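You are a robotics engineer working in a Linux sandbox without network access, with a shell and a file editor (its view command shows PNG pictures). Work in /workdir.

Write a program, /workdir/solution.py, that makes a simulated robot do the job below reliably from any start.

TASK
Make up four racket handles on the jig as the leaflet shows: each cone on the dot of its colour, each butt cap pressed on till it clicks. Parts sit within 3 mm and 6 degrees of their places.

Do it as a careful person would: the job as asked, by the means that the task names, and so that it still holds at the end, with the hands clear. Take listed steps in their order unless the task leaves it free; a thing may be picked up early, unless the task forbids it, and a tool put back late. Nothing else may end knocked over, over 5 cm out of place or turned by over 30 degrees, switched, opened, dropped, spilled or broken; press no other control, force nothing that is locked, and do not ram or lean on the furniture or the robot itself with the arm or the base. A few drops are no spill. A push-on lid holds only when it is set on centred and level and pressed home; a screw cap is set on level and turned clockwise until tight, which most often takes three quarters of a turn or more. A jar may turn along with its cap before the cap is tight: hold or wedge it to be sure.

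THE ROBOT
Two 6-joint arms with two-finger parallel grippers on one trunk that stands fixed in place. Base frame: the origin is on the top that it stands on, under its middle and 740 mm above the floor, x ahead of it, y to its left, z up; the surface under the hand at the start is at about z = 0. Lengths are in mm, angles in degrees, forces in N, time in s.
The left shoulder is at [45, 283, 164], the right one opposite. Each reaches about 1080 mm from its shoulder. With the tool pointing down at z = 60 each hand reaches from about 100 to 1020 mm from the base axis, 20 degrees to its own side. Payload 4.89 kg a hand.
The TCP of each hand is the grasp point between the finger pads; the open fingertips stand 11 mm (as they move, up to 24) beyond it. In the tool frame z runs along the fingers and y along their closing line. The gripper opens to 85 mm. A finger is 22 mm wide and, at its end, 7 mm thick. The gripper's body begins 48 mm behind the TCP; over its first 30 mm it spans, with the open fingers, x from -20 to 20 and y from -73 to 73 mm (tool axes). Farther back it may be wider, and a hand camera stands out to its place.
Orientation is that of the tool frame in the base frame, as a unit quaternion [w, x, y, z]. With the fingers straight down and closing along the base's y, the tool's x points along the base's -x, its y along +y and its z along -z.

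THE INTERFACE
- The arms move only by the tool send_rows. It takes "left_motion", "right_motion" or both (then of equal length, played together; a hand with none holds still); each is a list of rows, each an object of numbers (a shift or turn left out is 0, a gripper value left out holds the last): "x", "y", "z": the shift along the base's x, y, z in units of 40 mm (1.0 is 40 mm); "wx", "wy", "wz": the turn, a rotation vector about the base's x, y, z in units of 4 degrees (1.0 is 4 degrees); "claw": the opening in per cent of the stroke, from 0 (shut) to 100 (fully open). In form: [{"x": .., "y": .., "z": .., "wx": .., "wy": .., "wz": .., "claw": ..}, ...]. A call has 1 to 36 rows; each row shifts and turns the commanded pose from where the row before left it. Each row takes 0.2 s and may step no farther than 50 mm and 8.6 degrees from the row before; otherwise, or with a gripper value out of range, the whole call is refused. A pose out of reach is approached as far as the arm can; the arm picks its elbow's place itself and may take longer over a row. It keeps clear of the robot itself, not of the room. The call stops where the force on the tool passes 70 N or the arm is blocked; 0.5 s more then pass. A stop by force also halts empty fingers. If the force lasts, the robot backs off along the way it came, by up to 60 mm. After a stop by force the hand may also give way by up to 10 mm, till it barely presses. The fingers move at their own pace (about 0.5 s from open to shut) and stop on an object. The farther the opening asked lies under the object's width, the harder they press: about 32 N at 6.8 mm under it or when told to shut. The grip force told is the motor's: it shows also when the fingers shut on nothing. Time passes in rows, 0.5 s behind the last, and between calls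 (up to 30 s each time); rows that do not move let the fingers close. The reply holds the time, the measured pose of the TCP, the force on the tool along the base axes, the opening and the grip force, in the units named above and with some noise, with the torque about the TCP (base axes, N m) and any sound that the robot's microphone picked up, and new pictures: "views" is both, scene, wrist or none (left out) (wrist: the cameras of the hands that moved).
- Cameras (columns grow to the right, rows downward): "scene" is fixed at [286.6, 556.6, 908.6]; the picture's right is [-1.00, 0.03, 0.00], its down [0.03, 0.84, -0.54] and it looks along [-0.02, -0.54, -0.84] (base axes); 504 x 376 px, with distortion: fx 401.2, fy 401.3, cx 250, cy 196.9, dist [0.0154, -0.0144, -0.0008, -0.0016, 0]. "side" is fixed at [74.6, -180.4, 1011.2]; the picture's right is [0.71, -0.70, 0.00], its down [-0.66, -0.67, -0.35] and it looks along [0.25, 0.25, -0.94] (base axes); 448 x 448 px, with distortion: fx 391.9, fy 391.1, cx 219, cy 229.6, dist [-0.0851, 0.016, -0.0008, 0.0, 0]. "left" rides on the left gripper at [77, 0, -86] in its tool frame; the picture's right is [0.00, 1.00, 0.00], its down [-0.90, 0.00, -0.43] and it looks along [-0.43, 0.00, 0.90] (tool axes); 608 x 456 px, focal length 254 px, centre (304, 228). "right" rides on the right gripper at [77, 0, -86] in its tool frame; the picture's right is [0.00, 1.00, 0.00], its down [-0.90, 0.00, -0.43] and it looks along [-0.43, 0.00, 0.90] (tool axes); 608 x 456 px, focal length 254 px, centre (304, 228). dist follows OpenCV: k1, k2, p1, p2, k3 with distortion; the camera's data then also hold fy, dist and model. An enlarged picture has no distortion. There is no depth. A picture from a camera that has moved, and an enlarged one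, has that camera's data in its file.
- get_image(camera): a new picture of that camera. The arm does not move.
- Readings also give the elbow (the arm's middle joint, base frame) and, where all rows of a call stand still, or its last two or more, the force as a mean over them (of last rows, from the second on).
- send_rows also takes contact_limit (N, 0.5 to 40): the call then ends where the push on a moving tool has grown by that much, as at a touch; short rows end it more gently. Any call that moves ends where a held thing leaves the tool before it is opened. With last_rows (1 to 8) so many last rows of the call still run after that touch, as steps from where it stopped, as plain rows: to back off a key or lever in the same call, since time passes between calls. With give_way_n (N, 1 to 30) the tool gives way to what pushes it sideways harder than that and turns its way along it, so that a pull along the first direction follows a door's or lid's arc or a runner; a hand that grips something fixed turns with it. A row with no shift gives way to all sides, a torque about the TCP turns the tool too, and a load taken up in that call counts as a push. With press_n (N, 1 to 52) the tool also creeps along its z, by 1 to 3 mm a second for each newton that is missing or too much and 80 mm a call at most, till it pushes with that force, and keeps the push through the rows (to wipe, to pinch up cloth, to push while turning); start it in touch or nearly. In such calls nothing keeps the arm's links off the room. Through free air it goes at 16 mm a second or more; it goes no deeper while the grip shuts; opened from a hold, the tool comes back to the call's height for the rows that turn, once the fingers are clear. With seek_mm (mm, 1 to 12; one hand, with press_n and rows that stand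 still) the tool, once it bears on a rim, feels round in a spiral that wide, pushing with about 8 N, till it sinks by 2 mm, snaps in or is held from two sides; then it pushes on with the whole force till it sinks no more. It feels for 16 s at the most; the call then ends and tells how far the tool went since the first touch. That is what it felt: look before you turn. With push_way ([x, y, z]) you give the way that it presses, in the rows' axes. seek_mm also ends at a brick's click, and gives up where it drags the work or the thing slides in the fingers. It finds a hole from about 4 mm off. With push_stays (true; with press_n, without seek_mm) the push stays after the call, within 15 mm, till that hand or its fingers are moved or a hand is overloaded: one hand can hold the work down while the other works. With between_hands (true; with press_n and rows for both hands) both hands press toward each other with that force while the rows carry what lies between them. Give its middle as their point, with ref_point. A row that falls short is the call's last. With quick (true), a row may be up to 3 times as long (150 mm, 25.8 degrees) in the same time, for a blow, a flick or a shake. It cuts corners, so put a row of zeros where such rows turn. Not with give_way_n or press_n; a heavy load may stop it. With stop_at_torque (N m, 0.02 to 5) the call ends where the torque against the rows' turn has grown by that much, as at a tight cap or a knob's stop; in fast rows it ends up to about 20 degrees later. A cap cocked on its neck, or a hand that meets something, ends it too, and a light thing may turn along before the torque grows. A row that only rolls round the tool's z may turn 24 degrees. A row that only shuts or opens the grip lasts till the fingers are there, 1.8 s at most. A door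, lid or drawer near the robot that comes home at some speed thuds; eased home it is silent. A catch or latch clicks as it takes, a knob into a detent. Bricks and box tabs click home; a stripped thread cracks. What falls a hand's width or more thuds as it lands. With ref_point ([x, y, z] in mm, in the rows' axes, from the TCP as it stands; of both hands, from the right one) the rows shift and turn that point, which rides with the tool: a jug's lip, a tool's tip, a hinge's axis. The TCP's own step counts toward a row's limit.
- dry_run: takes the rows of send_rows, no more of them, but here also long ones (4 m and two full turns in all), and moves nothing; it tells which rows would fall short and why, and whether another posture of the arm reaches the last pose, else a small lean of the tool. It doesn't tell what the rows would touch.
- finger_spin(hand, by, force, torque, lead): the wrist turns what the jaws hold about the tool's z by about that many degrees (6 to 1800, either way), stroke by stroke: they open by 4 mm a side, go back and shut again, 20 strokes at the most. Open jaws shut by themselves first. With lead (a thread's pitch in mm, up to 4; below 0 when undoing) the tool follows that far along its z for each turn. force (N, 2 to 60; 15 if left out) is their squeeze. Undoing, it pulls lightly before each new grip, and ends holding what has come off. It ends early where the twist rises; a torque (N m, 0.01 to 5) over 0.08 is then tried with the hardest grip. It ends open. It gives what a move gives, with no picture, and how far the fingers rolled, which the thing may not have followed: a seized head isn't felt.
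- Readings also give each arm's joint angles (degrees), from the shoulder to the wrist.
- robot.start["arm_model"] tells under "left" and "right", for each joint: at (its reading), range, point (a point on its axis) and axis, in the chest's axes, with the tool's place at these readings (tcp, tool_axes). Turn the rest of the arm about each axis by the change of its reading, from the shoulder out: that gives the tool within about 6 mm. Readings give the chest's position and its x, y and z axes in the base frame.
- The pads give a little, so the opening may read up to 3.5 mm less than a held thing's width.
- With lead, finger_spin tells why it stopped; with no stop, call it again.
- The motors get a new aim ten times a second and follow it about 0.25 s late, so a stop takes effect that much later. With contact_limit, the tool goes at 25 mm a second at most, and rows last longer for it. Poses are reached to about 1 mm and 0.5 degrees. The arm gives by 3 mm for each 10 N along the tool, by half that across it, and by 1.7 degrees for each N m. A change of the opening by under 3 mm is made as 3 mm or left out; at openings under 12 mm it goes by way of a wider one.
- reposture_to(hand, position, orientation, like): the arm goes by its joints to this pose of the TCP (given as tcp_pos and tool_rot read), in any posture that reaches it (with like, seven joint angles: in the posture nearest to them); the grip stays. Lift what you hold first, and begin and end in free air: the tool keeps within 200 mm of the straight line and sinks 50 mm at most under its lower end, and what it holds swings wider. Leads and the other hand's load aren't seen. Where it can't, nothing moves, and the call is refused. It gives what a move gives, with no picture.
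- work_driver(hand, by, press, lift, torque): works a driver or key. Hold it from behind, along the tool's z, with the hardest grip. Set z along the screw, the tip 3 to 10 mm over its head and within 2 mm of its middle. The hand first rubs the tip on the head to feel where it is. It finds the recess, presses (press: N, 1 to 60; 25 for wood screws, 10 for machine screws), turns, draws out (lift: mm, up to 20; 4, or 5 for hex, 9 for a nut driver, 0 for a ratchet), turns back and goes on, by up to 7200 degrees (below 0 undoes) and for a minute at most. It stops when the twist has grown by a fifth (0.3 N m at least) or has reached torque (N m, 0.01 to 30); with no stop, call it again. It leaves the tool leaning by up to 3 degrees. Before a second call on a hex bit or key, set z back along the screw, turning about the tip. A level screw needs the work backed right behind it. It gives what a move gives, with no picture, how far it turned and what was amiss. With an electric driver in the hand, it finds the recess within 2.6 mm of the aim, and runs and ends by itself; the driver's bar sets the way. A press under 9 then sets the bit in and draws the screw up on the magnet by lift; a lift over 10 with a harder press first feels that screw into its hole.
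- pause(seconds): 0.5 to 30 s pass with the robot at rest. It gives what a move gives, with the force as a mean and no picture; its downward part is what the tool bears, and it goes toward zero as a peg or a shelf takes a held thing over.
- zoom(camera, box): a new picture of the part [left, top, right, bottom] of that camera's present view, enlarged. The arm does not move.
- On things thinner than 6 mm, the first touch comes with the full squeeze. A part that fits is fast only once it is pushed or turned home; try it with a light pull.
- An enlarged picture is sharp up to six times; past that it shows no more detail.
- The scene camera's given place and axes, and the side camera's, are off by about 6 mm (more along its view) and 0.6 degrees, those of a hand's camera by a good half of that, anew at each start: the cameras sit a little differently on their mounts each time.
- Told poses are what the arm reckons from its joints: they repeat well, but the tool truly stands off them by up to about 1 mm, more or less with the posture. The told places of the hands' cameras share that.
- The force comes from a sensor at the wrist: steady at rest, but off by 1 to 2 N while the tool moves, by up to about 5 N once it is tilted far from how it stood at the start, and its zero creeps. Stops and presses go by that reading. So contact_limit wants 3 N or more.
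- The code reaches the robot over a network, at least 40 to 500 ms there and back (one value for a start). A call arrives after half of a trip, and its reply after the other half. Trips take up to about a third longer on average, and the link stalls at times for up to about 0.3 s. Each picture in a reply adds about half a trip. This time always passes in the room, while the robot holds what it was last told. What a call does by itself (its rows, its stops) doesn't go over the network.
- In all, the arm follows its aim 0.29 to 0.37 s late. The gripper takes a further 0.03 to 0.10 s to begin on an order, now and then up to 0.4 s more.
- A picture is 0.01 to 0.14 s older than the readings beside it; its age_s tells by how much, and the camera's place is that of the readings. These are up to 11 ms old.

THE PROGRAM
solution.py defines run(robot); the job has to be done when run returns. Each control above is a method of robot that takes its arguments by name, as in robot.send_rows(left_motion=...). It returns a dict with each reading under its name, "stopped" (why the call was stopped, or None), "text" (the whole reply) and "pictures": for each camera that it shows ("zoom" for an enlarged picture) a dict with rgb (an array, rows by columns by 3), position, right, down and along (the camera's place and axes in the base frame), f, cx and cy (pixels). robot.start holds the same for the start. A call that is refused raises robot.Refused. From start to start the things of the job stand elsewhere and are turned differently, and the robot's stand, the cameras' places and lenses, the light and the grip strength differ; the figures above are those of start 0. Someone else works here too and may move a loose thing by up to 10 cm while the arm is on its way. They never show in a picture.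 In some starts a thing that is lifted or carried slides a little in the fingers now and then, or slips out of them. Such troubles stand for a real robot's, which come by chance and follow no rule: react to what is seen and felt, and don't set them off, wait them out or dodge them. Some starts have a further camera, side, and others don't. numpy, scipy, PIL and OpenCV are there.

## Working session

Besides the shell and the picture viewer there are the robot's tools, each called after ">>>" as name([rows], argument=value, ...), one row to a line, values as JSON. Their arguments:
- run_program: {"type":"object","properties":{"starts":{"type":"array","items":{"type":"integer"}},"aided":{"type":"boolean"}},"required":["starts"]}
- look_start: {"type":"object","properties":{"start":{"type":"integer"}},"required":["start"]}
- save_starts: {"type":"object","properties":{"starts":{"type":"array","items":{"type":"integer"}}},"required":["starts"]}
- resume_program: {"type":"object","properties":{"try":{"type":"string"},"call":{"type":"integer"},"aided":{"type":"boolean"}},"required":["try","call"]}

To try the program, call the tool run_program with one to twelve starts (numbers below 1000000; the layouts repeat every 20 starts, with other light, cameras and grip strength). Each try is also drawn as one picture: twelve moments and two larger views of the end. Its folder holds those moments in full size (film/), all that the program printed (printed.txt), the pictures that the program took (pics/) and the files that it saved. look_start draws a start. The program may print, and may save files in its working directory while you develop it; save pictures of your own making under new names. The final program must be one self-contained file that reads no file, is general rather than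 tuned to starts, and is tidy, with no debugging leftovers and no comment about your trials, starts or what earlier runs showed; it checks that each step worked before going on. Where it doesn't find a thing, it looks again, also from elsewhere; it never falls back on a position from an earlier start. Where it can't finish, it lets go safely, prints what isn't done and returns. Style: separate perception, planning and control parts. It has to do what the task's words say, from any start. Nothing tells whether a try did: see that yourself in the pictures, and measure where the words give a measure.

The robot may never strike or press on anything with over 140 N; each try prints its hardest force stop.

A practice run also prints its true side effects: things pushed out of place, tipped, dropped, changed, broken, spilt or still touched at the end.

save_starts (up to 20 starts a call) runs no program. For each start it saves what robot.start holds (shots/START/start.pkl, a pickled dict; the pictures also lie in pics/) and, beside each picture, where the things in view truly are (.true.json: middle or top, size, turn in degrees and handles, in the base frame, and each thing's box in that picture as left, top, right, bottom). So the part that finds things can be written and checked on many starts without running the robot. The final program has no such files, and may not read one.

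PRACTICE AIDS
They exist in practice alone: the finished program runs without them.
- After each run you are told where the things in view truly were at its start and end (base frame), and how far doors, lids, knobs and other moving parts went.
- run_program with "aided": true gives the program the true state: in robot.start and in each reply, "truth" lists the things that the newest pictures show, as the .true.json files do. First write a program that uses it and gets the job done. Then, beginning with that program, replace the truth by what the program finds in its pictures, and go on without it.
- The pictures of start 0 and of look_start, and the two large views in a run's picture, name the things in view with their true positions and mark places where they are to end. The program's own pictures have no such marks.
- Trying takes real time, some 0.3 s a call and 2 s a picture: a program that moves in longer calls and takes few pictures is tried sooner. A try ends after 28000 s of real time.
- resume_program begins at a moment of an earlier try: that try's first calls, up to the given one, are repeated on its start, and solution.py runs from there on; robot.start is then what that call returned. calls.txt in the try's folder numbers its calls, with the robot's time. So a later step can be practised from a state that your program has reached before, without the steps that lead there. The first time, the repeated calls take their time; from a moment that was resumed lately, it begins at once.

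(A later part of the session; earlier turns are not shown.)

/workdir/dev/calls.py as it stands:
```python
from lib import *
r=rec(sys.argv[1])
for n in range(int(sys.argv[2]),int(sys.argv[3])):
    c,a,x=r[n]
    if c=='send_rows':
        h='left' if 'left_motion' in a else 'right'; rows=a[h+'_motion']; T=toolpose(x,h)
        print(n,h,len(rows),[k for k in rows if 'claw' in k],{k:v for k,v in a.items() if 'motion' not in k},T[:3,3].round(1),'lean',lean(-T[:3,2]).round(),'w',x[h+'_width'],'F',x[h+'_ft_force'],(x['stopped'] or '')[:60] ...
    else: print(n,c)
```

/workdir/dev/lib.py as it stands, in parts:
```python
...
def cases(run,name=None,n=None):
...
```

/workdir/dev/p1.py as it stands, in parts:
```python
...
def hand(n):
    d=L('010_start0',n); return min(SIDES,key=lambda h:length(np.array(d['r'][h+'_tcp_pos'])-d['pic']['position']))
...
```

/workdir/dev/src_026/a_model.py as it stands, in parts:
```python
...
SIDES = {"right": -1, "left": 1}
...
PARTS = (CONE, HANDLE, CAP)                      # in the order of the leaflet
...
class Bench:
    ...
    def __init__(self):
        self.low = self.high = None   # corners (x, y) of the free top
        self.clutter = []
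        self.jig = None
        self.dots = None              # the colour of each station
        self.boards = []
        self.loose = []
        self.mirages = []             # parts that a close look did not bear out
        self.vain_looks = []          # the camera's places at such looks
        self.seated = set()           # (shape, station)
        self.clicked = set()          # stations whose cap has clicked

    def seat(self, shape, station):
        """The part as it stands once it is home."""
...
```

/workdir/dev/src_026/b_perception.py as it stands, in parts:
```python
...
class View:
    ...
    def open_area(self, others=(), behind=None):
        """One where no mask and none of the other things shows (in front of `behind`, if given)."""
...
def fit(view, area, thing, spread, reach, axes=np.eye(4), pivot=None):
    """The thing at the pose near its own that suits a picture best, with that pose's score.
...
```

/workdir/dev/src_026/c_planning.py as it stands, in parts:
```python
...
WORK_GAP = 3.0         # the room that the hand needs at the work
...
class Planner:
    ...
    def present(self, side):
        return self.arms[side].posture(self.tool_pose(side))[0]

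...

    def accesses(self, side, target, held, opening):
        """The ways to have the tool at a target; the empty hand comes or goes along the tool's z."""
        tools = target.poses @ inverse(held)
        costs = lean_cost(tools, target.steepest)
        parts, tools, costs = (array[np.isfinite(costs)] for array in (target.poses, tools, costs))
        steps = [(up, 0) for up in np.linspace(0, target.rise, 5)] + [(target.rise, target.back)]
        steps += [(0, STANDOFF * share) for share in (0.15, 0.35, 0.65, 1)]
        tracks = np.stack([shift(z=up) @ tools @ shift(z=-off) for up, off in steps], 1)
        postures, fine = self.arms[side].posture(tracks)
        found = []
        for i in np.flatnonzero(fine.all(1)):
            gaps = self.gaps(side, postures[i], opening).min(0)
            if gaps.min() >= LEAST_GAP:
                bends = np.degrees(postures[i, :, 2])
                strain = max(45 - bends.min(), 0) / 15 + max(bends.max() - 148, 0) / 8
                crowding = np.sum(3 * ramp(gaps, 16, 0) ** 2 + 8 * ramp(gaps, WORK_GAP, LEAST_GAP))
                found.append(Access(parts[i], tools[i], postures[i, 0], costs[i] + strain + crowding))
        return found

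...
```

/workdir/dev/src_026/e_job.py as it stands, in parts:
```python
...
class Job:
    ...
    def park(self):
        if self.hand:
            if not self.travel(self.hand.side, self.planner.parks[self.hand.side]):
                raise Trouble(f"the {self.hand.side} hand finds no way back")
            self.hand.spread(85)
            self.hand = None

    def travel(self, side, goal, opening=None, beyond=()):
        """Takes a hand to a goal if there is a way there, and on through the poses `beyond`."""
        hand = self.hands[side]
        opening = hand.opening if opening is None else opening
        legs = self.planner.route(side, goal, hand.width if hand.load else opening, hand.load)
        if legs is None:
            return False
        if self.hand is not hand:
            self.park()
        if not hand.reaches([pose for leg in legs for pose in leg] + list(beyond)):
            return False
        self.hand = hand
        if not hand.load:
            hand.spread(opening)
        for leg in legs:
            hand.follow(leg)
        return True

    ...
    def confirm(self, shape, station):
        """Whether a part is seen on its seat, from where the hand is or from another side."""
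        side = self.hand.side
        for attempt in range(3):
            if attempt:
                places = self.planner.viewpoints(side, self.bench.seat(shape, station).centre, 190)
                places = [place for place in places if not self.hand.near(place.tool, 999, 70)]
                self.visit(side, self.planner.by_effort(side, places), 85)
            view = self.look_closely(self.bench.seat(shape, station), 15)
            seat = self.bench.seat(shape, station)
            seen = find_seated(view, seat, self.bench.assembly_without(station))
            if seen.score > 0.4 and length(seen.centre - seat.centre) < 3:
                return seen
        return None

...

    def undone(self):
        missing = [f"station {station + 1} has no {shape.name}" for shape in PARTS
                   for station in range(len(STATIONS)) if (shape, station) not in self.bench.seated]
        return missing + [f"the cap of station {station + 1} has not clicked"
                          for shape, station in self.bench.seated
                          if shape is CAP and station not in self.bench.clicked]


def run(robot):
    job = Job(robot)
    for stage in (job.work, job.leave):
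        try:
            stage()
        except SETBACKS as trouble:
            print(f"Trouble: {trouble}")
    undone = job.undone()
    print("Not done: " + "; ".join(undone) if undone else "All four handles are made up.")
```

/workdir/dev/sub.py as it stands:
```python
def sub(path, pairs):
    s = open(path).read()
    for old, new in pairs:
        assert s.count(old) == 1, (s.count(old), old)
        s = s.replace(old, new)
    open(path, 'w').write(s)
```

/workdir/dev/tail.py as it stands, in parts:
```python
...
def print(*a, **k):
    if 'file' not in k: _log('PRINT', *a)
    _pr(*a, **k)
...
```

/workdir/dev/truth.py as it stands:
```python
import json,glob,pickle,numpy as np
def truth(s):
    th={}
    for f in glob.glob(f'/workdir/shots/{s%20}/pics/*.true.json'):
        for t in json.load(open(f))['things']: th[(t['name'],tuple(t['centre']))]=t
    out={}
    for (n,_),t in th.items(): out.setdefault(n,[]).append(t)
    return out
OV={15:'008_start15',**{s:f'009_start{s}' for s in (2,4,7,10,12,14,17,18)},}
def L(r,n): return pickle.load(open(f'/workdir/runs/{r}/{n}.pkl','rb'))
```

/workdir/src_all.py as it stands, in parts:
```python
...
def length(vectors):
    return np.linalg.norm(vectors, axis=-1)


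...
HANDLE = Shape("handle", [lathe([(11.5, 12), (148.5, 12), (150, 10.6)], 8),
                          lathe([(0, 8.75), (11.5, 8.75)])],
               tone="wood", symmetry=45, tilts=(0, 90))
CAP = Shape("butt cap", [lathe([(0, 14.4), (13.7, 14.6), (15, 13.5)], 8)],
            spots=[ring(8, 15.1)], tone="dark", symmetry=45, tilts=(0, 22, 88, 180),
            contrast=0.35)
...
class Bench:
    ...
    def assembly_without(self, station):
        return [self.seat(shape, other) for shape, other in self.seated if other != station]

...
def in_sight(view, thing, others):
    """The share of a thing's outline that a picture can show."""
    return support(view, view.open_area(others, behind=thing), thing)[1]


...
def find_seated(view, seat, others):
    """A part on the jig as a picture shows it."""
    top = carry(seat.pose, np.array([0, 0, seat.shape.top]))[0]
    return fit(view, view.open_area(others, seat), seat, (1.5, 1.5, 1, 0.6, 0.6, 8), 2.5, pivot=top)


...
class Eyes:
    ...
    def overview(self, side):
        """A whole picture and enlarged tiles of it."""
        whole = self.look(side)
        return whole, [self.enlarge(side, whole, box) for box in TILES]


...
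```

```bash
cd /workdir && sed -n 330,640p src/b_perception.py; cat dev/tail.py; cat dev/resume_shim.py
```

```text
def label_mismatch(view, area, cap):
    """From 0 to 1, how far the label is missing from a cap's top, or shows in its mouth."""
    sight = view.eye[:3, 3] - cap.centre
    facing = sight @ cap.pose[:3, 2] / length(sight)
    end = CAP.top * (facing > 0)
    middle, rim = (view.project(carry(cap.pose, np.vstack([ring(radius, end, 16) for radius in radii])))
                   for radii in ((2, 4, 5.5), (10, 11, 12.5)))
    ratio = np.median(sample(view.light, middle)) / (np.percentile(sample(view.light, rim), 70) + 0.01)
    visible = ramp(abs(facing), 0.15, 0.3) * sample(area, middle).mean()
    return abs(ramp(ratio, 1.35, 1.85) - (facing > 0)) * visible


def fit_resting(view, area, thing, reach, free_height=0.0, free_tilt=True):
    """The fit of a thing that rests on the bench."""
    tilt = free_tilt * (12 if thing.shape is CAP else 1.5 if thing.shape in PARTS else 0)
    fitted = fit(view, area, thing, (8, 8, free_height, tilt, tilt, 20), reach)
    if thing.shape is CAP:
        fitted.score *= 1 - 0.45 * label_mismatch(view, area, fitted)
    return fitted


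def settle(view, thing, ground, least_tilt):
    """The thing moved along the line of sight onto the ground; a slight tilt is taken for none."""
    pose, level = thing.pose, abs(thing.tilt - 90) > 90 - least_tilt
    if level:
        pose = (shift(*thing.centre) @ turn(z=heading(pose)) @ turn(x=180 * (thing.tilt > 90))
                @ shift(*-thing.shape.middle))
    corners = carry(pose, thing.shape.corners)
    foot = thing.centre if level else corners[corners[:, 2].argmin()]
    sight = thing.centre - view.eye[:3, 3]
    return replace(thing, pose=shift(*sight * (ground(foot) - corners[:, 2].min()) / sight[2]) @ pose)


def search(view, area, sought, low, high, ground, tilts, most):
    """Up to so many things like the one sought for each tilt, between two corners of the bench."""
    band = np.clip(sought.shape.width / 10, 2.5, 7)
    places = grid(low, high, band).reshape(-1, 3)
    places[:, 2] = ground(places)
    found = []
    for tilt in tilts:
        rough = guesses(view, area, sought, tilt, places, band)
        for _ in range(most):
            if rough:
                thing = fit_resting(view, area, rough[0], band)
                thing.score *= ramp(support(view, area, thing)[1], 0.3, 0.7)
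                found.append(settle(view, thing, ground, 12) if thing.shape is CAP else thing)
                apart = rough[0].distance(np.array([other.centre for other in rough])) > 6
                rough = [other for other, keep in zip(rough, apart) if keep]
    return found


def merit(thing):
    """A thing's score, less a little for attitudes that are seldom met."""
    propped = min(abs(thing.tilt - tilt) for tilt in thing.shape.tilts) > 14
    return thing.score - 0.12 * (thing.tilt > 45) - 0.1 * propped


def choose(views, areas, found, most, mirages):
    """The best of the things found, judged in all pictures, none of them inside another."""
    for thing in found:
        votes = []
        for view, area in zip(views, areas):
            if support(view, area, thing)[1] > 0.6:
                votes.append(fit_resting(view, area, thing, 5).score)
        thing.score = (2 * thing.score + sum(votes)) / (2 + len(votes))
        if any(other.label == thing.label and length(other.centre - thing.centre) < 15 for other in mirages):
            thing.score *= 0.6
    chosen = []
    for thing in sorted(found, key=merit, reverse=True):
        if len(chosen) < most and thing.score > 0.4 and all(
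                min(other.distance(thing.centre), thing.distance(other.centre)) > 6 for other in chosen):
            chosen.append(thing)
    return chosen


def borrows_edges(view, area, thing, bench):
    """Whether what looks like a toppled part is just the rim of the jig or of a board."""
    if thing.tilt < 45:
        return False
    rims = [edging(other) for other in [bench.jig] + bench.boards]
    return support(view, area * view.open_area(rims), thing)[0] < 0.55


def find_all(views, sought, most, bench, known, ground):
    """Looks all over the bench for things like the one sought; the known ones are passed over."""
    areas = [view.open_area(known) for view in views]
    found, chosen = [], []
    for tilts in (sought.shape.tilts[:1], sought.shape.tilts[1:]):
        if sum(thing.score > 0.75 for thing in chosen) < most:
            for view, area in zip(views, areas):
                more = search(view, area, sought, bench.low, bench.high, ground, tilts, most + 1)
                found += [thing for thing in more
                          if thing.score > 0.4 and not borrows_edges(view, area, thing, bench)]
            chosen = choose(views, areas, [replace(thing) for thing in found], most, bench.mirages)
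    return chosen


def top_maps(views, tone, places):
    """For each picture, where on the bench's plane a tone shows, and where the picture sees it."""
    pixels = [view.project(places) for view in views]
    return (np.array([sample(view.tone(tone), at) > 0.5 for view, at in zip(views, pixels)]),
            np.array([sample(view.open_area(), at) > 0.5 for view, at in zip(views, pixels)]))


def patches(mask, places, least):
    """The broad, connected patches of a map that have at least so many cells, the largest first."""
    mask = cv2.morphologyEx(mask.astype(np.uint8), cv2.MORPH_OPEN, BRUSH)
    count, labels = cv2.connectedComponents(mask)
    found = [places[labels == label][:, :2] for label in range(1, count)]
    return sorted((patch for patch in found if len(patch) >= least), key=len, reverse=True)


def measure_room(views, bench):
    """Finds how far the top reaches, and the leaflet and the heaps of cloth on it."""
    places = grid((-60, -900), (900, 900), 6)
    shows, seen = top_maps(views, "top", places)
    top = patches((shows & seen).any(0), places, 600)
    if not top:
        raise Trouble("the bench top is not in sight")
    top = np.vstack(top)
    back, wall = np.percentile(top[:, 0], (0.5, 99.5))
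    right, left = np.percentile(top[:, 1], (0.3, 99.7))
    bench.low, bench.high = np.array([back, right]), np.array([wall, left])
    on_top = ((places[..., :2] > bench.low) & (places[..., :2] < bench.high)).all(-1)
    bench.clutter = []
    shows, seen = top_maps(views, "grey", places)
    paper = cv2.morphologyEx((shows & seen).any(0).astype(np.uint8), cv2.MORPH_CLOSE, BRUSH)
    for sheet in patches(paper & on_top & (places[..., 0] > wall - 270), places, 900)[:1]:
        front = sheet[sheet[:, 0] < sheet[:, 0].min() + 36]
        middle = (front[:, 1].min() + front[:, 1].max()) / 2
        bench.clutter.append(Thing(LEAFLET, shift(front[:, 0].min(), middle) @ turn(y=-LEAFLET_SLOPE)))
    shows, seen = top_maps(views, "vivid", places)
    for heap in patches((shows | ~seen).all(0) & (shows & seen).any(0) & on_top, places, 200):
        middle, size, angle = cv2.minAreaRect(heap.astype(np.float32))
        x, y = np.maximum(np.array(size) / 2 - 20, 10)
        bench.clutter.append(Thing(Shape("heap", [block((-x, x), (-y, y), (0, 90))]),
                                   shift(*middle) @ turn(z=angle)))


def nearest_variant(thing, pose):
    """The thing with that one of its like poses which is turned least from the given pose."""
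    variants = thing.variants()
    return replace(thing, pose=variants[np.argmax(variants[:, :3, 0] @ pose[:3, 0])])


def read_dots(views, jig):
    """The colour of each station's dot."""
    shares = np.zeros((len(STATIONS), len(COLOURS)))
    for view, (i, x), (j, colour) in product(views, enumerate(STATIONS), enumerate(COLOURS)):
        rim = view.project(carry(jig.pose, ring(0.75 * DOT_RADIUS, JIG_TOP, x=x)))
        shares[i, j] += sample(view.tone(colour), rim).mean()
    dots = [COLOURS[j] for j in shares.argmax(1)]
    if len(set(dots)) < len(dots):
        raise Trouble("the colours of the dots are not clear")
    return dots


def face_tray(views, tray, parts):
    """The cone board, turned so that its pegs lie where the pictures show something standing."""
    def evidence(pose):
        total = 0.0
        for view, (x, y) in product(views, TRAY_PEGS):
            pixels = view.project(carry(pose, np.vstack([ring(3, z, 8, x, y) for z in (17, 25, 33)])))
            if sample(areas[view], pixels).min() > 0.5:
                spread = np.std(np.log(sample(view.light, pixels) + 0.02))
                total += min(spread, 0.2) - 0.08
        return total

    areas = {view: view.open_area(parts) for view in views}
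    return replace(tray, pose=max(tray.variants(), key=evidence))


def survey(views, bench):
    """Finds the jig, the boards and the loose parts, and tells whether all parts were seen well."""
    fixed = [Thing(POST, np.eye(4))] + bench.clutter
    jigs = find_all(views, Thing(JIG, None), 1, bench, fixed, flat)
    if not jigs:
        return False
    bench.jig = nearest_variant(jigs[0], (bench.jig or jigs[0]).pose)
    bench.dots = bench.dots or read_dots(views, bench.jig)
    known = fixed + bench.assembly() + [Thing(DOTS, bench.jig.pose)]
    trays = find_all(views, Thing(TRAY, None), 1, bench, known, flat)
    bench.boards = trays + find_all(views, Thing(RACK, None), 1, bench, known + trays, flat)
    bench.loose = []
    for shape in PARTS:
        wanted = [bench.seat(shape, station).colour for station in range(len(STATIONS))
                  if (shape, station) not in bench.seated]
        for colour in dict.fromkeys(wanted):
            bench.loose += find_all(views, Thing(shape, None, colour), wanted.count(colour),
                                    bench, known, bench.ground)
    bench.boards[:len(trays)] = [face_tray(views, tray, bench.loose) for tray in trays]
    return sum(part.score > 0.6 for part in bench.loose) + len(bench.seated) == len(PARTS) * len(STATIONS)


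def calibrate(camera, views, jig):
    """Learns the error of a camera's mount from pictures of the jig taken from several sides."""
    def mount(values):
        return shift(*values[:3]) @ turn(*values[3:6])

    def placed(values):
        return shift(*values[6:8]) @ jig.pose @ turn(z=values[8])

    def sighting(view):
        return view, view.open_area(), lambda values: inverse(view.told @ mount(values)) @ placed(values)

    sightings = [sighting(view) for view in views]
    values = adjust(sightings, jig, (4, 4, 4, 0.4, 0.4, 0.4, 8, 8, 2), 8)
    camera.mount = mount(values)
    jig = replace(jig, pose=placed(values))
    if min(support(view, area, jig)[0] for view, area, _ in sightings) < 0.5:
        camera.mount = np.eye(4)
        raise Trouble("the pictures of the jig do not agree")
    camera.calibrated = True


def track(view, thing, others, ground):
    """Updates a thing from a picture, looking round its old place if it is no longer there.

    Tells whether the picture shows it.
    """
    best = fit_resting(view, view.open_area(others, behind=thing), thing, 6)
    if thing.shape is CAP:
        best = settle(view, best, ground, 12)
    if best.score < 0.5:
        low, high = thing.centre[:2] - MOVED, thing.centre[:2] + MOVED
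        tilts = [tilt for tilt in thing.shape.tilts if tilt < 45 or abs(tilt - thing.tilt) < 20]
        found = search(view, view.open_area(others), thing, low, high, ground, tilts, 2)
        found = [other for other in found if other.score > 0.7 and length(other.centre - thing.centre) > 12]
        best = max([best] + found, key=merit)
    if best.score > 0.45:
        thing.pose, thing.score = nearest_variant(best, thing.pose).pose, best.score
    return best.score > 0.45


def in_sight(view, thing, others):
    """The share of a thing's outline that a picture can show."""
    return support(view, view.open_area(others, behind=thing), thing)[1]


def refresh(view, bench, focus):
    """Brings a thing up to date, and those round it that are seen well enough from above."""
    for thing in [bench.jig] + bench.boards + bench.loose:
        others = [other for other in bench.loose + bench.assembly() if other is not thing]
        sight = view.eye[:3, 3] - thing.centre
        near = thing.distance(focus.centre) < 140 and lean(sight / length(sight)) < 58
        if (near or thing is focus) and in_sight(view, thing, others) > 0.5:
            if thing.shape in PARTS:
                track(view, thing, others + [Thing(DOTS, bench.jig.pose)], bench.ground)
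            else:
                track(view, thing, others, flat)


def examine(view, part, bench):
    """Finds the exact pose of a loose part in an enlarged picture, however it has come to rest."""
    shape, part.examined = part.shape, True
    area = view.open_area([other for other in bench.loose + bench.assembly() if other is not part], part)
    low, high = part.centre[:2] - 10, part.centre[:2] + 10
    found = [fit_resting(view, area, part, 3)]
    found += search(view, area, part, low, high, bench.ground, [t for t in shape.tilts if t < 45], 1)
    upright = [thing for thing in found if thing.tilt < 45 and thing.score > 0.75]
    if not upright:
        found += search(view, area, part, low, high, bench.ground, [t for t in shape.tilts if t > 45], 1)
        end_for_end = shift(z=shape.top) @ turn(y=180)
        found += [fit_resting(view, area, replace(thing, pose=thing.pose @ end_for_end), 3)
                  for thing in found if abs(thing.tilt - 90) < 5]
    best = max(upright or found, key=lambda thing: merit(thing) + 0.03 * thing.pose[:3, 2] @ part.pose[:3, 2])
    best = fit_resting(view, area, best, 1.5, free_height=2.5)
    settled = settle(view, best, bench.ground, 7 if shape is CAP else 15)
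    tilted = 1 < settled.tilt < 179
    settled = fit_resting(view, area, settled, 2, free_height=tilted, free_tilt=tilted)
    if settled.score > best.score - 0.2:
        best = settle(view, settled, bench.ground, 1) if shape is CAP else settled
    if best.score < 0.5:
        bench.vain_looks.append(view.eye[:3, 3])
        if support(view, area, part)[1] < 0.6:
            raise Trouble(f"the {part.label} is hidden from the camera")
        bench.mirages.append(part)
        raise Trouble(f"the {part.label} is not where it was")
    part.pose, part.score = best.pose, best.score


def find_held(view, load, tool):
    """The held part in the tool frame; it may have slid or swung between the pads."""
    expected = tool @ load.pose
    area = view.open_area(behind=replace(load, pose=expected))
    pads = shift(z=fingertip(load.shape.width) - 8)
    found = []
    for slides, swings in (((0, -3, 4), (0,)), ((-4, 0, 5, 10, 16), (-24, -12, 0, 12, 24))):
        if not found or max(thing.score for thing in found) < 0.75:
            for slide, swing in product(slides, swings):
                pose = shift(z=-slide) @ tool @ pads @ turn(y=swing) @ inverse(pads) @ load.pose
                found.append(fit(view, area, replace(load, pose=pose), (3, 1, 3, 1, 4, 1), 3,
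                                 tool, (tool @ pads)[:3, 3]))
    best = max(found, key=lambda thing: thing.score - length(difference(expected, thing.pose)[1]) / 250)
    if best.score < 0.45:
        raise Trouble(f"the {load.label} cannot be made out in the fingers")
    return replace(best, pose=inverse(tool) @ best.pose)


def find_seated(view, seat, others):
    """A part on the jig as a picture shows it."""
    top = carry(seat.pose, np.array([0, 0, seat.shape.top]))[0]
    return fit(view, view.open_area(others, seat), seat, (1.5, 1.5, 1, 0.6, 0.6, 8), 2.5, pivot=top)


# ---- development only ----
import pickle as _pk, time as _tm, traceback as _tb
np.set_printoptions(precision=1, suppress=True, linewidth=200)
_S = dict(n=0, truth=[], t0=_tm.time(), rec=[], save=True, rgb=None)
_NAMES = {'cone': 'handle cone', 'handle': 'wooden handle', 'butt cap': 'butt cap', 'jig': 'handle jig'}
def _log(*a):
    with open('log.txt', 'a') as f: print(f"[{_S['n']:3d} {_tm.time() - _S['t0']:4.0f}s]", *a, file=f)
def _err(th, pose=None):
    c = [k for k in _S['truth'] if k['name'] == _NAMES.get(th.shape.name, th.shape.name)]
    if pose is not None: th = replace(th, pose=pose)
    if not c: return ''
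    k = min(c, key=lambda k: length(th.centre[:2] - k['centre'][:2]) + abs(th.centre[2] - k['centre'][2]) * .3)
    return f" ERR {th.centre - k['centre']} yaw {(heading(th.pose) - k['yaw'] + 22.5) % 45 - 22.5:.1f} tilt {k['tilt']}"
def _d(th, pose=None):
    t = th if pose is None else replace(th, pose=pose)
    return f"{th.label} {t.centre} h{heading(t.pose):.1f} t{t.tilt:.1f} s{th.score:.2f}" + _err(t)
def _draw(view, things, name):
    if not _S['save']: return
    im = np.ascontiguousarray(view.rgb[..., ::-1]).copy()
    for t in things:
        pl = inverse(view.eye) @ t.pose
        for u in view.pixels(carry(pl, outline(view, t.shape, pl, 60)[0])) - .5:
            if np.abs(u).max() < 1e4: cv2.circle(im, tuple((u * 16).round().astype(int)), 14, (255, 0, 255), -1, cv2.LINE_AA, 4)
    cv2.imwrite(f"o{_S['n']:03d}_{name}.jpg", im)
_vi = View.__init__
def _vinit(self, picture, *a, **k):
    _vi(self, picture, *a, **k); self.rgb = picture['rgb']; self.n = _S['n']; self.whole = a[2] if len(a) > 2 else None
def _plain(x):
    if isinstance(x, View): return ('View', x.n, x.whole and x.whole.n, x.camera.mount, x.camera.balance, _plain(x.masks))
    if isinstance(x, Thing): return ('Thing', x.shape.name, x.pose, x.colour, x.score, id(x), [(p.corners, p.cylinder) for p in x.shape.pieces] if x.shape.name in ('rod', 'gripper', 'heap') else None)
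    if isinstance(x, Bench): return ('Bench', {k: _plain(v) for k, v in vars(x).items() if k != 'seated'}, [(s.name, k) for s, k in x.seated])
    if isinstance(x, list): return [_plain(y) for y in x]
    if isinstance(x, Camera): return ('Camera',)
    if callable(x): return ('fn', x.__name__)
    return x
def _case(name, a):
    if _S['save']:
        with open('cases.pkl', 'ab') as f: _pk.dump((name, _S['n'], _plain(list(a)), _S['truth']), f)
View.__init__ = _vinit
_call = Link.call
def _c(self, control, **a):
    r = _call(self, control, **a); _S['n'] += 1
    if r.get('truth'): _S['truth'] = r['truth']['things'] if isinstance(r['truth'], dict) else r['truth']
    if _S['save']:
        rr = dict(r); rr['pictures'] = {k: {**p, 'rgb': cv2.imencode('.png', p['rgb'])[1]} for k, p in (r.get('pictures') or {}).items()}
        with open('rec.pkl', 'ab') as f: _pk.dump((control, a, rr), f)
    heard = [l for l in r['text'].splitlines() if not l.startswith(('time', 'left', 'right', 'chest', 'stopped', 'truth', 'head pan'))]
    if control == 'send_rows':
        h = 'left' if 'left_motion' in a else 'right'; o = {k: v for k, v in a.items() if 'motion' not in k}
        if r['stopped'] or heard or 'press_n' in o:
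            _log('    ', h, o, r[h + '_tcp_pos'], 'F', r[h + '_ft_force'], 'w', r[h + '_width'], (r['stopped'] or '')[:70], [x[:150] for x in heard])
    if control == 'dry_run' and 'every row is in reach' not in r['text']: _log('  DRY', r['text'][:400])
    return r
Link.call = _c
def _wrap(name, after):
    f = globals()[name]
    def g(*a, **k):
        _case(name, a)
        try: r = f(*a, **k)
        except Trouble as e:
            _log('  ', name, 'TROUBLE', e)
            if isinstance(a[0], View): _draw(a[0], [], name + '_bad')
            raise
        after(r, *a, **k); return r
    globals()[name] = g
def _a_survey(r, views, b):
    _log('survey', r, b.low, b.high, b.dots, [(c.shape.name, c.pose[:2, 3]) for c in b.clutter])
    for t in [b.jig] + b.boards + b.loose if b.jig else []: _log('     ', _d(t))
    if b.jig: _draw(views[1], [b.jig] + b.boards + b.loose, 'survey')
_wrap('survey', _a_survey)
_wrap('measure_room', lambda *a: None)
_wrap('calibrate', lambda r, c, v, j: _log('calibrate', len(v), np.round(c.mount[:3, 3], 2).tolist(), np.round(difference(np.eye(4), c.mount)[1], 2).tolist()))
_wrap('examine', lambda r, v, p, b: (_log('  examine', _d(p)), _draw(v, [p], 'examine')))
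_wrap('find_held', lambda r, v, l, t: (_log('  held', _d(r, t @ r.pose), 'moved', *difference(l.pose @ shift(z=l.shape.top), r.pose @ shift(z=l.shape.top))), _draw(v, [replace(r, pose=t @ r.pose)], 'held')))
_wrap('find_seated', lambda r, v, s, o: (_log('  seated', _d(r), 'off', r.centre - s.centre), _draw(v, [r], 'seated')))
_tr = track
def track(view, thing, *a):
    _case('track', (view, thing) + a); c = thing.centre; r = _tr(view, thing, *a)
    if not r or length(thing.centre - c) > 4 or thing.shape is JIG and length(thing.centre - c) > .7: _log('    track', r, _d(thing), 'moved', thing.centre - c)
    return r
def _wm(cls, name, before=None, after=None):
    f = getattr(cls, name)
    def g(self, *a, **k):
        if before: before(self, *a, **k)
        r = f(self, *a, **k)
        if after: after(self, r, *a, **k)
        return r
    setattr(cls, name, g)
_wm(Job, 'finish_station', lambda j, s, k: _log('==', s.name, k))
_wm(Job, 'approach', None, lambda j, p, *a: _log('  plan', p and f'{p.side} c{p.cost:.1f} g{p.grasp.cost} open{p.grasp.opening} lean{lean(-p.pick.tool[:3, 2]):.0f} pick{p.pick.cost:.1f} {p.pick.tool[:3, 3]}'))
_wm(Job, 'lower', lambda j, seek: _log('  lower from', j.hand.held.pose[:3, 3], f't{j.hand.held.tilt:.1f}'), lambda j, r, seek: _log('  lower', r, j.hand.held.pose[:3, 3], 'F', j.link.readings[j.hand.side + '_ft_force']))
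_wm(Planner, 'route', None, lambda p, r, side, g, *a: r is None and _log('  NOROUTE', side, g[:3, 3]))
_pr = print
def print(*a, **k):
    if 'file' not in k: _log('PRINT', *a)
    _pr(*a, **k)
_run = run
def run(robot):
    if _S['save']:
        with open('rec.pkl', 'wb') as f: _pk.dump(('start', {}, {k: v for k, v in robot.start.items() if k != 'pictures'}), f)
    try: _run(robot)
    except Exception:
        _log(_tb.format_exc()); raise

# ---- practice only: picks the job up with all but some caps seated ----
_MISSING = [(170, 147)]
def _work(self):
    self.eyes.overview
    self.take_stock = lambda f=self.take_stock: f()
    overviews = [self.eyes.overview(side) for side in SIDES]
    measure_room([w for w, _ in overviews], self.bench)
    tiles = [t for _, some in overviews for t in some]
    self.bench.jig = find_all(tiles, Thing(JIG, None), 1, self.bench, [], flat)[0]
    self.bench.dots = list(COLOURS)
    todo = [min(range(4), key=lambda k: length(self.bench.seat(CAP, k).centre[:2] - xy)) for xy in _MISSING]
    self.bench.seated = {(s, k) for s in PARTS for k in range(4)} - {(CAP, k) for k in todo}
    self.bench.clicked = set(range(4)) - set(todo)
    self.take_stock()
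    self.work_through([self.prepare])
    self.work_through([self.recover])
    self.work_through([partial(self.finish_station, CAP, k) for k in todo])
Job.work = _work
```

```bash
cd /workdir && ls dev runs | head -150 | tr '\n' ' '; cat dev/reg.py; cat dev/ins.py; cat dev/drop.py
```

```text
dev: base.py cal0_left.npy cal0_right.npy cal_stats.py calls.py d72.py d72b.py d87.py drop.py eo.py final_025.py geo1.py geo2.py geo3.py geo4.py geo5.py ins.py ins2.py j1.py kin.py lg.sh lib.py lint.py mc.py p1.py p2.py p3.py p4.py p5.py p6.py p7.py probe_tail.py q1.py q2.py q3.py q4.py q5.py q6.py q7.py r1.py r10.py r11.py r2.py r3.py r4.py r5.py r6.py r7.py r8.py r9.py reg.py resume_shim.py src_017 src_018 src_021 src_023 src_024 src_025 src_026 stat1.py sub.py tail.py truth.py  runs: 002_start1 003_start0 004_start0 005_start0 006_start0 007_start15 008_start15 009_start10 009_start12 009_start14 009_start17 009_start18 009_start2 009_start4 009_start7 010_start0 011_start0 012_start0 013_start22 013_start24 013_start32 013_start34 014_start12 014_start18 014_start19 014_start34 014_start7 015_start10 015_start15 016_start21 016_start23 016_start25 016_start27 016_start28 016_start29 016_start33 016_start37 017_start20 017_start26 017_start27 017_start30 017_start31 017_start35 017_start36 017_start38 017_start39 018_start20 018_start30 018_start35 018_start39 019_start20 019_start30 019_start35 019_start39 020_start20 020_start30 020_start35 020_start39 021_start41 021_start42 021_start43 021_start44 021_start45 021_start46 021_start47 021_start48 021_start49 021_start51 022_start50 022_start52 022_start53 022_start54 022_start55 022_start56 022_start57 022_start58 022_start59 022_start60 023_start61 023_start62 023_start63 023_start64 023_start65 023_start66 from lib import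 *
from multiprocessing import Pool
NM={'cone':'handle cone','handle':'wooden handle','butt cap':'butt cap','jig':'handle jig'}
def err(th,truth):
    c=[k for k in truth if k['name']==NM.get(th.shape.name,th.shape.name)]
    if not c: return None,None
    w=np.array([1,1,th.shape in PARTS]); k=min(c,key=lambda k:length((th.centre-k['centre'])*w)); return length((th.centre-k['centre'])*w),k
def one(run):
    out=[];S={}
    for name,n,a,truth in cases(run):
        if name not in KINDS: continue
        try:
            if name=='track':
                view,th,others,g=a; e0,_=err(th,truth)
                b=Bench(); b.boards=BO.get(run,[]); g=flat if g[1]=='flat' else b.ground
                ok=track(view,th,others,g)
                if not ok:
                    if e0 is not None and e0<5: out.append(f'{n} track MISS {th.label}')
                    continue
                res=[th]
            elif name=='examine':
                BO[run]=a[2].boards; examine(*a); res=[a[1]]
            elif name=='find_held':
                r=find_held(*a); res=[replace(r,pose=a[2]@r.pose)]
            elif name=='find_seated': res=[find_seated(*a)]
            elif name=='survey':
                ok=survey(*a); BO[run]=a[1].boards; res=[a[1].jig]+a[1].boards+a[1].loose
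                if not ok or len(a[1].boards)<2: out.append(f'{n} survey INCOMPLETE {len(a[1].loose)} {len(a[1].boards)}')
        except Trouble as e: out.append(f'{n} {name} TROUBLE {e}'); continue
        for th in res:
            e,k=err(th,truth)
            if e is None: continue
            S.setdefault((name,th.shape.name),[]).append((e,th.score))
            if e>{'survey':9,'track':6}.get(name,3) or th.score<.55: out.append(f"{n} {name} {th.label} e{e:.1f} s{th.score:.2f} t{th.tilt:.0f}/{k['tilt']}")
    return run,out,S
BO={}
KINDS=sys.argv[2].split(',') if len(sys.argv)>2 else ('track','examine','find_held','find_seated','survey')
if __name__=='__main__':
    cv2.setNumThreads(1)
    runs=sorted(f.split('/')[-2] for f in glob.glob(f'runs/{sys.argv[1]}*/cases.pkl') if '016_start27' not in f); A={}
    for run,out,S in Pool(2).imap(one,runs):
        print(run,'; '.join(out)); sys.stdout.flush()
        for k,v in S.items(): A.setdefault(k,[]).extend(v)
    for k in sorted(A):
        v=np.array(A[k]); print(k,len(v),'err',np.percentile(v[:,0],(50,95,100)).round(1),'score',np.percentile(v[:,1],(0,5,50)))
import glob,re,sys,collections,numpy as np
S=collections.defaultdict(list)
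for d in sorted(glob.glob('runs/0*/log.txt')):
    if d[5:8]<sys.argv[1]: continue
    cur=None
    for l in open(d):
        m=re.search(r'== (\w[\w ]*) (\d)',l)
        if m: shape=m.group(1)
        m=re.search(r'examine .* t([\d.]+) s',l)
        if m: tilt=float(m.group(1)); cur=None
        m=re.search(r'plan \w+ c\S+ g(\S+) open\d+ lean(\d+)',l)
        if m: g,ln=float(m.group(1)),int(m.group(2))
        m=re.search(r'lower from \[([^\]]*)\]',l)
        if m: fr=np.array(m.group(1).split(),float)
        m=re.search(r'lower (True|False) \[([^\]]*)\]',l)
        if m:
            if cur is None:
                cur=[]; S[shape,'tilted' if tilt>30 else 'upright', 'lean' if ln>20 else 'plumb'].append((d[5:16],cur))
            to=np.array(m.group(2).split(),float)
            cur.append((m.group(1)=='True',round(float(np.hypot(*(to-fr)[:2])),1),to[2]))
for k,v in sorted(S.items()):
    print(k,len(v),'first ok',sum(c[0][0] for _,c in v),'finally ok',sum(c[-1][0] for _,c in v), 'shift',np.percentile([c[0][1] for _,c in v if c[0][0]] or [0],(50,90,100)).round(1))
    for d,c in v:
        if not c[0][0]: print('      ',d,[(int(a),b,float(z)) for a,b,z in c])


# ---- practice only: lets parts fall, to try the recovery ----
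_N = Counter(); _rng = None
_put_on = Job.put_on
def _drop_put_on(self, station):
    global _rng
    hand = self.hand; shape = hand.load.shape
    _rng = _rng or np.random.default_rng(int(abs(self.bench.jig.centre[0]) * 1000))
    _N[shape] += 1
    if _N[shape] in {CONE: (1, 4), HANDLE: (2, 5), CAP: (1, 3, 6)}[shape]:
        a = self.hand.pose; share = _rng.uniform(0, .6)
        for _ in range(20):
            p = a[:3, 3] + share * (self.bench.jig.centre - a[:3, 3]) * (1, 1, 0) + _rng.uniform(-40, 40, 3) * (1, 1, 0) + (0, 0, _rng.uniform(0, 50))
            goal = shift(*p) @ turn(*_rng.uniform(-25, 25, 2), 0) @ shift(*-a[:3, 3]) @ a
            if self.planner.arms[hand.side].posture(goal)[1] and self.planner.gaps(hand.side, self.planner.arms[hand.side].posture(goal[None])[0], 60, hand.load).min() > 10 and self.travel(hand.side, goal): break
        _log('DROP', hand.load.label, hand.held.centre)
        hand.send([{'claw': 60}, STILL, STILL])
    return _put_on(self, station)
Job.put_on = _drop_put_on
```

```bash
cd /workdir && cat dev/lib.py && cat > dev/rv.py <<'EOF'
from lib import *
import glob
cv2.setNumThreads(1)
for run in sorted(f.split('/')[-2] for f in glob.glob(f'runs/{sys.argv[1]}*/cases.pkl')):
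    out=[]
    for name,n,a,truth in cases(run):
        if name!='survey': continue
        views,b=a
        if not any(s is HANDLE for s,_ in b.seated): continue
        line=[]
        for k in range(4):
            if (HANDLE,k) not in b.seated: continue
            seat=b.seat(CAP,k); best=0
            for v in views:
                oth=b.assembly_without(k)
                if in_sight(v,seat,oth)<.5: continue
                s=find_seated(v,seat,oth)
                if length(s.centre-seat.centre)<3: best=max(best,s.score)
            line.append(f"{'C' if (CAP,k) in b.seated else '-'}{best:.2f}")
        out.append(f"{n}: "+' '.join(line))
    print(run,' | '.join(out)); sys.stdout.flush()
EOF
cd /workdir && OMP_NUM_THREADS=1 timeout 550 python dev/rv.py 027
```

```text
import sys,glob,pickle,time
sys.path.insert(0,'/workdir/dev')
from truth import *
exec(compile(''.join(open(f).read() for f in sorted(glob.glob('/workdir/src/*.py'))),'/workdir/src_all.py','exec'))
open('/workdir/src_all.py','w').write(''.join(open(f).read() for f in sorted(glob.glob('/workdir/src/*.py'))))
np.set_printoptions(precision=2,suppress=True,linewidth=170)
def toolpose(r,h):
    q=r[h+'_tool_rot']; T=shift(*r[h+'_tcp_pos']); T[:3,:3]=Rotation.from_quat([q[1],q[2],q[3],q[0]]).as_matrix(); return T
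def draw(rgb,view,things,area=None,k=1):
    im=cv2.resize(np.ascontiguousarray(rgb[...,::-1]),None,fx=k,fy=k,interpolation=cv2.INTER_CUBIC)
    if area is not None:
        m=cv2.resize(area,None,fx=k,fy=k)<.5; im[m]=im[m]*.6+(70,0,40)
    for t in things:
        pl=inverse(view.eye)@t.pose; p,n=outline(view,t.shape,pl,70)
        for u in view.pixels(carry(pl,p))*k-.5:
            if np.abs(u).max()<1e4: cv2.circle(im,tuple((u*16).round().astype(int)),12,(255,0,255),-1,cv2.LINE_AA,4)
        u=view.project(t.centre)*k
        if np.abs(u).max()<1e4: cv2.putText(im,f'{t.score:.2f}',tuple(u.astype(int)),0,.4,(255,255,0),1)
    return im
_recs={}
def rec(run):
    if run not in _recs:
        out=[]
        with open(glob.glob(f'/workdir/runs/{run}*/rec.pkl')[0],'rb') as f:
            while True:
                try: out.append(pickle.load(f))
                except EOFError: break
        _recs.clear(); _recs[run]=out
    return _recs[run]
def P(run,n):
    p=dict(next(iter(rec(run)[n][2]['pictures'].values()))); p['rgb']=cv2.imdecode(p['rgb'],1); return p
_SH={s.name:s for s in (CONE,HANDLE,CAP,JIG,DOTS,TRAY,RACK,LEAFLET,POST)}
def cases(run,name=None,n=None):
    with open(glob.glob(f'/workdir/runs/{run}*/cases.pkl')[0],'rb') as f:
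        while True:
            try: c=pickle.load(f)
            except EOFError: return
            if name in (None,c[0]) and n in (None,c[1]):
                ids={}
                def un(x):
                    if isinstance(x,list): return [un(y) for y in x]
                    if not isinstance(x,tuple) or not isinstance(x[0],str): return x
                    if x[0]=='View':
                        cam=ids.setdefault(x[4].tobytes(),Camera()); cam.mount,cam.balance=x[3],x[4]; m=un(x[5])
                        p=P(run,x[1]); v=View(p,cam,m,x[2] and View(P(run,x[2]),cam,m)); v.rgb=p['rgb']; v.n=x[1]; return v
                    if x[0]=='Thing':
                        if x[5] not in ids: ids[x[5]]=Thing(Shape(x[1],[Piece(*p) for p in x[6]]) if x[6] else _SH[x[1]],x[2],x[3],x[4])
                        return ids[x[5]]
                    if x[0]=='Bench':
                        b=Bench(); vars(b).update({k:un(v) for k,v in x[1].items()}); b.seated={(_SH[s],k) for s,k in x[2]}; return b
                    return x
                yield c[0],c[1],un(c[2]),c[3]
027_start41 300: -0.00 | 407: -0.00 -0.00 -0.01 | 447: -0.00 -0.06 -0.00 -0.00 | 477: -0.00 -0.16 -0.00 -0.00 | 544: -0.00 C0.99 -0.00 -0.00 | 615: -0.00 C1.00 -0.00 C0.95 | 724: -0.00 C0.98 C0.95 C0.98
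027_start42 301: -0.00 | 373: -0.13 -0.21 -0.00 | 385: -0.10 -0.20 -0.00 | 401: -0.10 -0.20 -0.00 | 413: -0.10 -0.06 -0.00 | 444: -0.10 -0.21 -0.00 | 482: -0.11 -0.15 -0.01 -0.00 | 510: -0.10 -0.21 -0.00 -0.00 | 571: -0.11 -0.20 C1.00 -0.00 | 758: -0.11 C1.00 C1.00 C1.00
027_start43 298: -0.15 | 376: -0.17 -0.00 -0.00 | 443: -0.14 -0.00 -0.00 -0.00 | 471: -0.16 -0.00 -0.00 -0.00 | 535: -0.17 C1.00 -0.00 -0.00 | 714: C0.97 C0.96 -0.00 C1.00
027_start45 307: -0.00 | 413: -0.00 -0.00 -0.00 | 463: -0.00 -0.07 -0.03 -0.00 | 491: -0.00 -0.10 -0.03 -0.00 | 554: -0.00 C1.00 -0.00 -0.00 | 769: C1.00 C1.00 -0.02 C1.00
027_start47 299: -0.09 | 406: -0.16 -0.00 -0.00 | 445: -0.18 -0.16 -0.00 -0.00 | 474: -0.15 -0.14 -0.00 -0.00 | 536: C0.89 -0.16 -0.00 -0.00 | 705: C0.98 C0.94 -0.00 C1.00
027_start48 312: -0.00 | 383: -0.00 -0.00 -0.00 | 420: -0.00 -0.00 -0.00 -0.00 | 447: -0.00 -0.00 -0.00 -0.00 | 508: -0.00 C1.00 -0.00 -0.00 | 535: -0.00 C1.00 -0.00 -0.00 | 609: C0.00 C1.00 -0.00 -0.00 | 714: C0.00 C1.00 -0.00 C1.00
027_start53 366: -0.00 | 392: -0.00 | 444: -0.00 -0.00 | 466: -0.00 -0.00 | 482: -0.00 -0.00 | 492: -0.00 -0.00 | 508: -0.00 -0.00 | 538: -0.00 -0.00 | 548: -0.00 -0.00 | 570: -0.00 -0.00 | 580: -0.00 -0.00 | 596: -0.00 -0.00 | 606: -0.00 -0.00 | 634: -0.00 -0.00 | 644: -0.00 -0.00 | 670: -0.00 -0.00 | 680: -0.00 -0.00 | 726: -0.00 -0.00 | 736: -0.00 -0.00 | 762: -0.00 -0.00 | 772: -0.00 -0.00 | 837: C1.00 -0.00 | 847: C1.00 -0.00
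027_start54 388: -0.06 | 449: -0.26 -0.00 -0.16 | 478: -0.26 -0.10 -0.15 | 541: C1.00 -0.11 -0.16
```

```bash
cd /workdir && python - <<'EOF'
import sys
sys.path.insert(0,'dev')
from sub import sub
sub('src/b_perception.py',[('''    return fit(view, view.open_area(others, seat), seat, (1.5, 1.5, 1, 0.6, 0.6, 8), 2.5, pivot=top)
''','''    return fit(view, view.open_area(others, seat), seat, (1.5, 1.5, 1, 0.6, 0.6, 8), 2.5, pivot=top)


def is_home(seen, seat):
    return seen.score > 0.4 and length(seen.centre - seat.centre) < 3


def cap_is_gone(views, bench, station):
    """Whether the pictures that should show a station's cap all fail to."""
    seat, others = bench.seat(CAP, station), bench.assembly_without(station)
    seen = [find_seated(view, seat, others) for view in views if in_sight(view, seat, others) > 0.5]
    return bool(seen) and not any(is_home(cap, seat) for cap in seen)
''')])
sub('src/a_model.py',[('''        self.clicked = set()          # stations whose cap has clicked
''','''        self.clicked = set()          # stations whose cap has clicked
        self.spoilt = []              # ... and those of them that a last look finds without it
''')])
sub('src/c_planning.py',[('''    def accesses(self, side, target, held, opening):
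''','''    def fingers_free(self, side, start, end):
        """Whether the empty fingers can go from one opening to another where the hand is."""
        openings = np.linspace(start, end, abs(end - start) // 8 + 2)
        gaps = np.vstack([self.gaps(side, self.present(side)[None], round(opening)) for opening in openings])
        return (gaps >= np.minimum(gaps[0], WORK_GAP) - 0.5).all()

    def accesses(self, side, target, held, opening):
''')])
sub('src/e_job.py',[('''        opening = hand.opening if opening is None else opening
        legs =''','''        opening = hand.opening if opening is None else opening
        if self.hand is hand and not (hand.load or self.planner.fingers_free(side, hand.opening, opening)):
            self.park()
        legs ='''),
('''            if seen.score > 0.4 and length(seen.centre - seat.centre) < 3:
''','''            if is_home(seen, seat):
'''),
('''    def undone(self):
        missing = [f"station {station + 1} has no {shape.name}" for shape in PARTS
                   for station in range(len(STATIONS)) if (shape, station) not in self.bench.seated]
        return missing + [f"the cap of station {station + 1} has not clicked"
                          for shape, station in self.bench.seated
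                          if shape is CAP and station not in self.bench.clicked]
''','''    def review(self):
        """Checks that the finished handles still stand."""
        tiles = [tile for side in SIDES for tile in self.eyes.overview(side)[1]]
        self.bench.spoilt = [station for station in self.bench.clicked
                             if cap_is_gone(tiles, self.bench, station)]

    def undone(self):
        bench = self.bench
        faults = [f"station {station + 1} has no {shape.name}" for shape in PARTS
                  for station in range(len(STATIONS)) if (shape, station) not in bench.seated]
        faults += [f"the cap of station {station + 1} has not clicked" for shape, station in bench.seated
                   if shape is CAP and station not in bench.clicked]
        return faults + [f"the cap of station {station + 1} is no longer there" for station in bench.spoilt]
'''),
('''    for stage in (job.work, job.leave):''','''    for stage in (job.work, job.leave, job.review):''')])
EOF
./build.sh final && python dev/lint.py 110; python dev/calls.py 027_start48 555 590 | cut -c1-200; grep -n "" runs/027_start48/log.txt | sed -n '/\[5[4-9][0-9] /p' | cut -c1-170
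```

```text
1963 solution.py
unused run 1955
unused arg flat places 608
0 []
555 right 19 [] {'contact_limit': 10} [236.8  22.  320.6] lean 16.0 w 44.7 F [-0.6, 0.6, -1.4]  []
556 get_image
557 zoom
558 dry_run
559 right 2 [{'claw': 0.0}] {} [236.7  22.  320.5] lean 16.0 w 0.0 F [-0.7, 0.3, -1.6]  []
560 right 5 [] {} [210.2  21.4 341.7] lean 0.0 w 0.0 F [0.0, 0.0, -0.8]  []
561 get_image
562 zoom
563 dry_run
564 right 5 [] {} [209.7  21.7 250.3] lean 0.0 w 0.0 F [0.0, -0.3, -0.3]  []
565 right 14 [] {'contact_limit': 5} [209.9  21.8 242.6] lean 0.0 w 0.0 F [0.1, 0.0, 1.1] stopped in row 12 (right hand): the force on the tool change []
566 right 6 [] {'press_n': 18, 'push_way': [0, 0, -1]} [210.   22.4 240.9] lean 0.0 w 0.0 F [-0.8, -1.0, 19.0]  ['heard: snap']
567 right 2 [] {} [209.8  22.2 242. ] lean 0.0 w 0.0 F [0.1, 0.1, -0.4]  []
568 right 3 [] {} [209.9  21.2 251.4] lean 0.0 w 0.0 F [0.1, 0.0, -0.5]  []
569 right 5 [] {} [209.9  21.1 340.2] lean 0.0 w 0.0 F [0.1, -0.2, -0.7]  []
570 dry_run
571 right 2 [{'claw': 100.0}] {} [209.9  21.1 340.2] lean 0.0 w 85.3 F [0.2, 0.0, -0.4]  []
572 right 18 [] {} [209.3 -41.6 224.7] lean 20.0 w 85.3 F [0.5, -0.3, -0.5]  []
573 right 3 [] {} [209.1 -41.5 194.1] lean 20.0 w 85.3 F [0.6, -0.4, -0.2]  []
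574 get_image
575 zoom
576 dry_run
577 right 3 [] {} [208.7 -41.7 223.5] lean 20.0 w 85.3 F [0.6, -0.3, -1.2]  []
578 right 4 [] {} [212.6  23.6 193.5] lean 20.0 w 85.3 F [0.4, -0.5, -0.8]  []
579 get_image
580 zoom
581 dry_run
582 right 2 [{'claw': 29.411764705882355}] {} [212.9  24.  193.4] lean 20.0 w 28.8 F [-0.9, -0.2, -1.5]  []
583 right 20 [] {} [217.5  34.5 338.4] lean 35.0 w 29.2 F [-1.6, 0.8, -0.6]  ['heard: pop']
584 right 10 [] {} [ 260.7 -106.7   93. ] lean 46.0 w 29.2 F [-1.3, 1.9, 0.1]  []
585 get_image
586 zoom
587 dry_run
588 right 2 [{'claw': 29.411764705882355}] {} [ 260.7 -106.8   92.9] lean 46.0 w 29.2 F [-1.2, 2.0, 0.0]  []
589 right 3 [] {} [ 259.3 -107.9   94.6] lean 44.0 w 29.2 F [-1.4, 1.8, -0.4]  []
295:[540 1815s]   examine butt cap [299.5 -64.8  12.8] h10.1 t22.4 s0.91
296:[542 1820s]   plan right c5.4 g0.5 open44 lean8 pick3.3 [299.9 -57.1  33.3]
297:[550 1844s]   held butt cap [225.1  21.9 280.7] h-0.3 t1.5 s0.99 moved [-0.2  1.1  1.5] [-0.8 -1.4  0. ]
298:[550 1844s]   seated handle [210.3  21.4 139. ] h89.9 t0.2 s1.00 off [0.2 0.7 0. ]
299:[551 1847s]   lower from [210.   21.1 222.5] t0.1
300:[553 1861s]      right {'contact_limit': 8} [211.5, 21.2, 234.6] F [-0.5, 0.4, 1.0] w 29.2 stopped in row 9 (right hand): the force on the tool changed by as muc []
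301:[553 1861s]   lower True [210.2  22.1 203.7] F [-0.5, 0.4, 1.0]
302:[557 1869s]   seated butt cap [209.6  22.1 212.4] h89.6 t0.6 s0.99 off [-0.5  0.9  1.4]
303:[562 1877s]   seated butt cap [209.9  21.6 211.4] h89.7 t1.2 s1.00 off [-0.1  1.   0.4]
304:[565 1884s]      right {'contact_limit': 5} [209.9, 21.8, 242.6] F [0.1, 0.0, 1.1] w 0.0 stopped in row 12 (right hand): the force on the tool changed by as mu []
305:[566 1890s]      right {'press_n': 18, 'push_way': [0, 0, -1]} [210.0, 22.4, 240.9] F [-0.8, -1.0, 19.0] w 0.0  ['heard: snap']
306:[569 1896s] == butt cap 2
307:[569 1896s]   plan None
308:[575 1906s]   examine butt cap [ 208.7 -107.1   15.5] h176.8 t180.0 s1.00
309:[575 1906s]   plan None
310:[580 1912s]   examine butt cap [212.6 -40.6  14.7] h105.2 t89.5 s0.97
311:[580 1912s]   plan None
312:[580 1914s]   plan None
313:[580 1915s]   plan None
314:[580 1916s]   plan None
315:[583 1963s]      right {} [217.5, 34.5, 338.4] F [-1.6, 0.8, -0.6] w 29.2  ['heard: pop']
316:[584 1967s]   plan right c23.5 g8.3 open25 lean46 pick13.9 [222.4 -54.1  30.6]
317:[585 1968s]     track True butt cap [216.4 -40.3  16.1] h15.1 t77.6 s0.56 moved [3.8 0.3 1.4]
318:[586 1970s]   examine butt cap [214.1 -41.4  14.7] h30.9 t87.6 s0.88
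319:[589 1996s]   plan right c21.4 g8.3 open25 lean45 pick12.4 [223.2 -54.9  31.1]
320:[596 2016s] PRINT Trouble: the fingers have missed the butt cap
```

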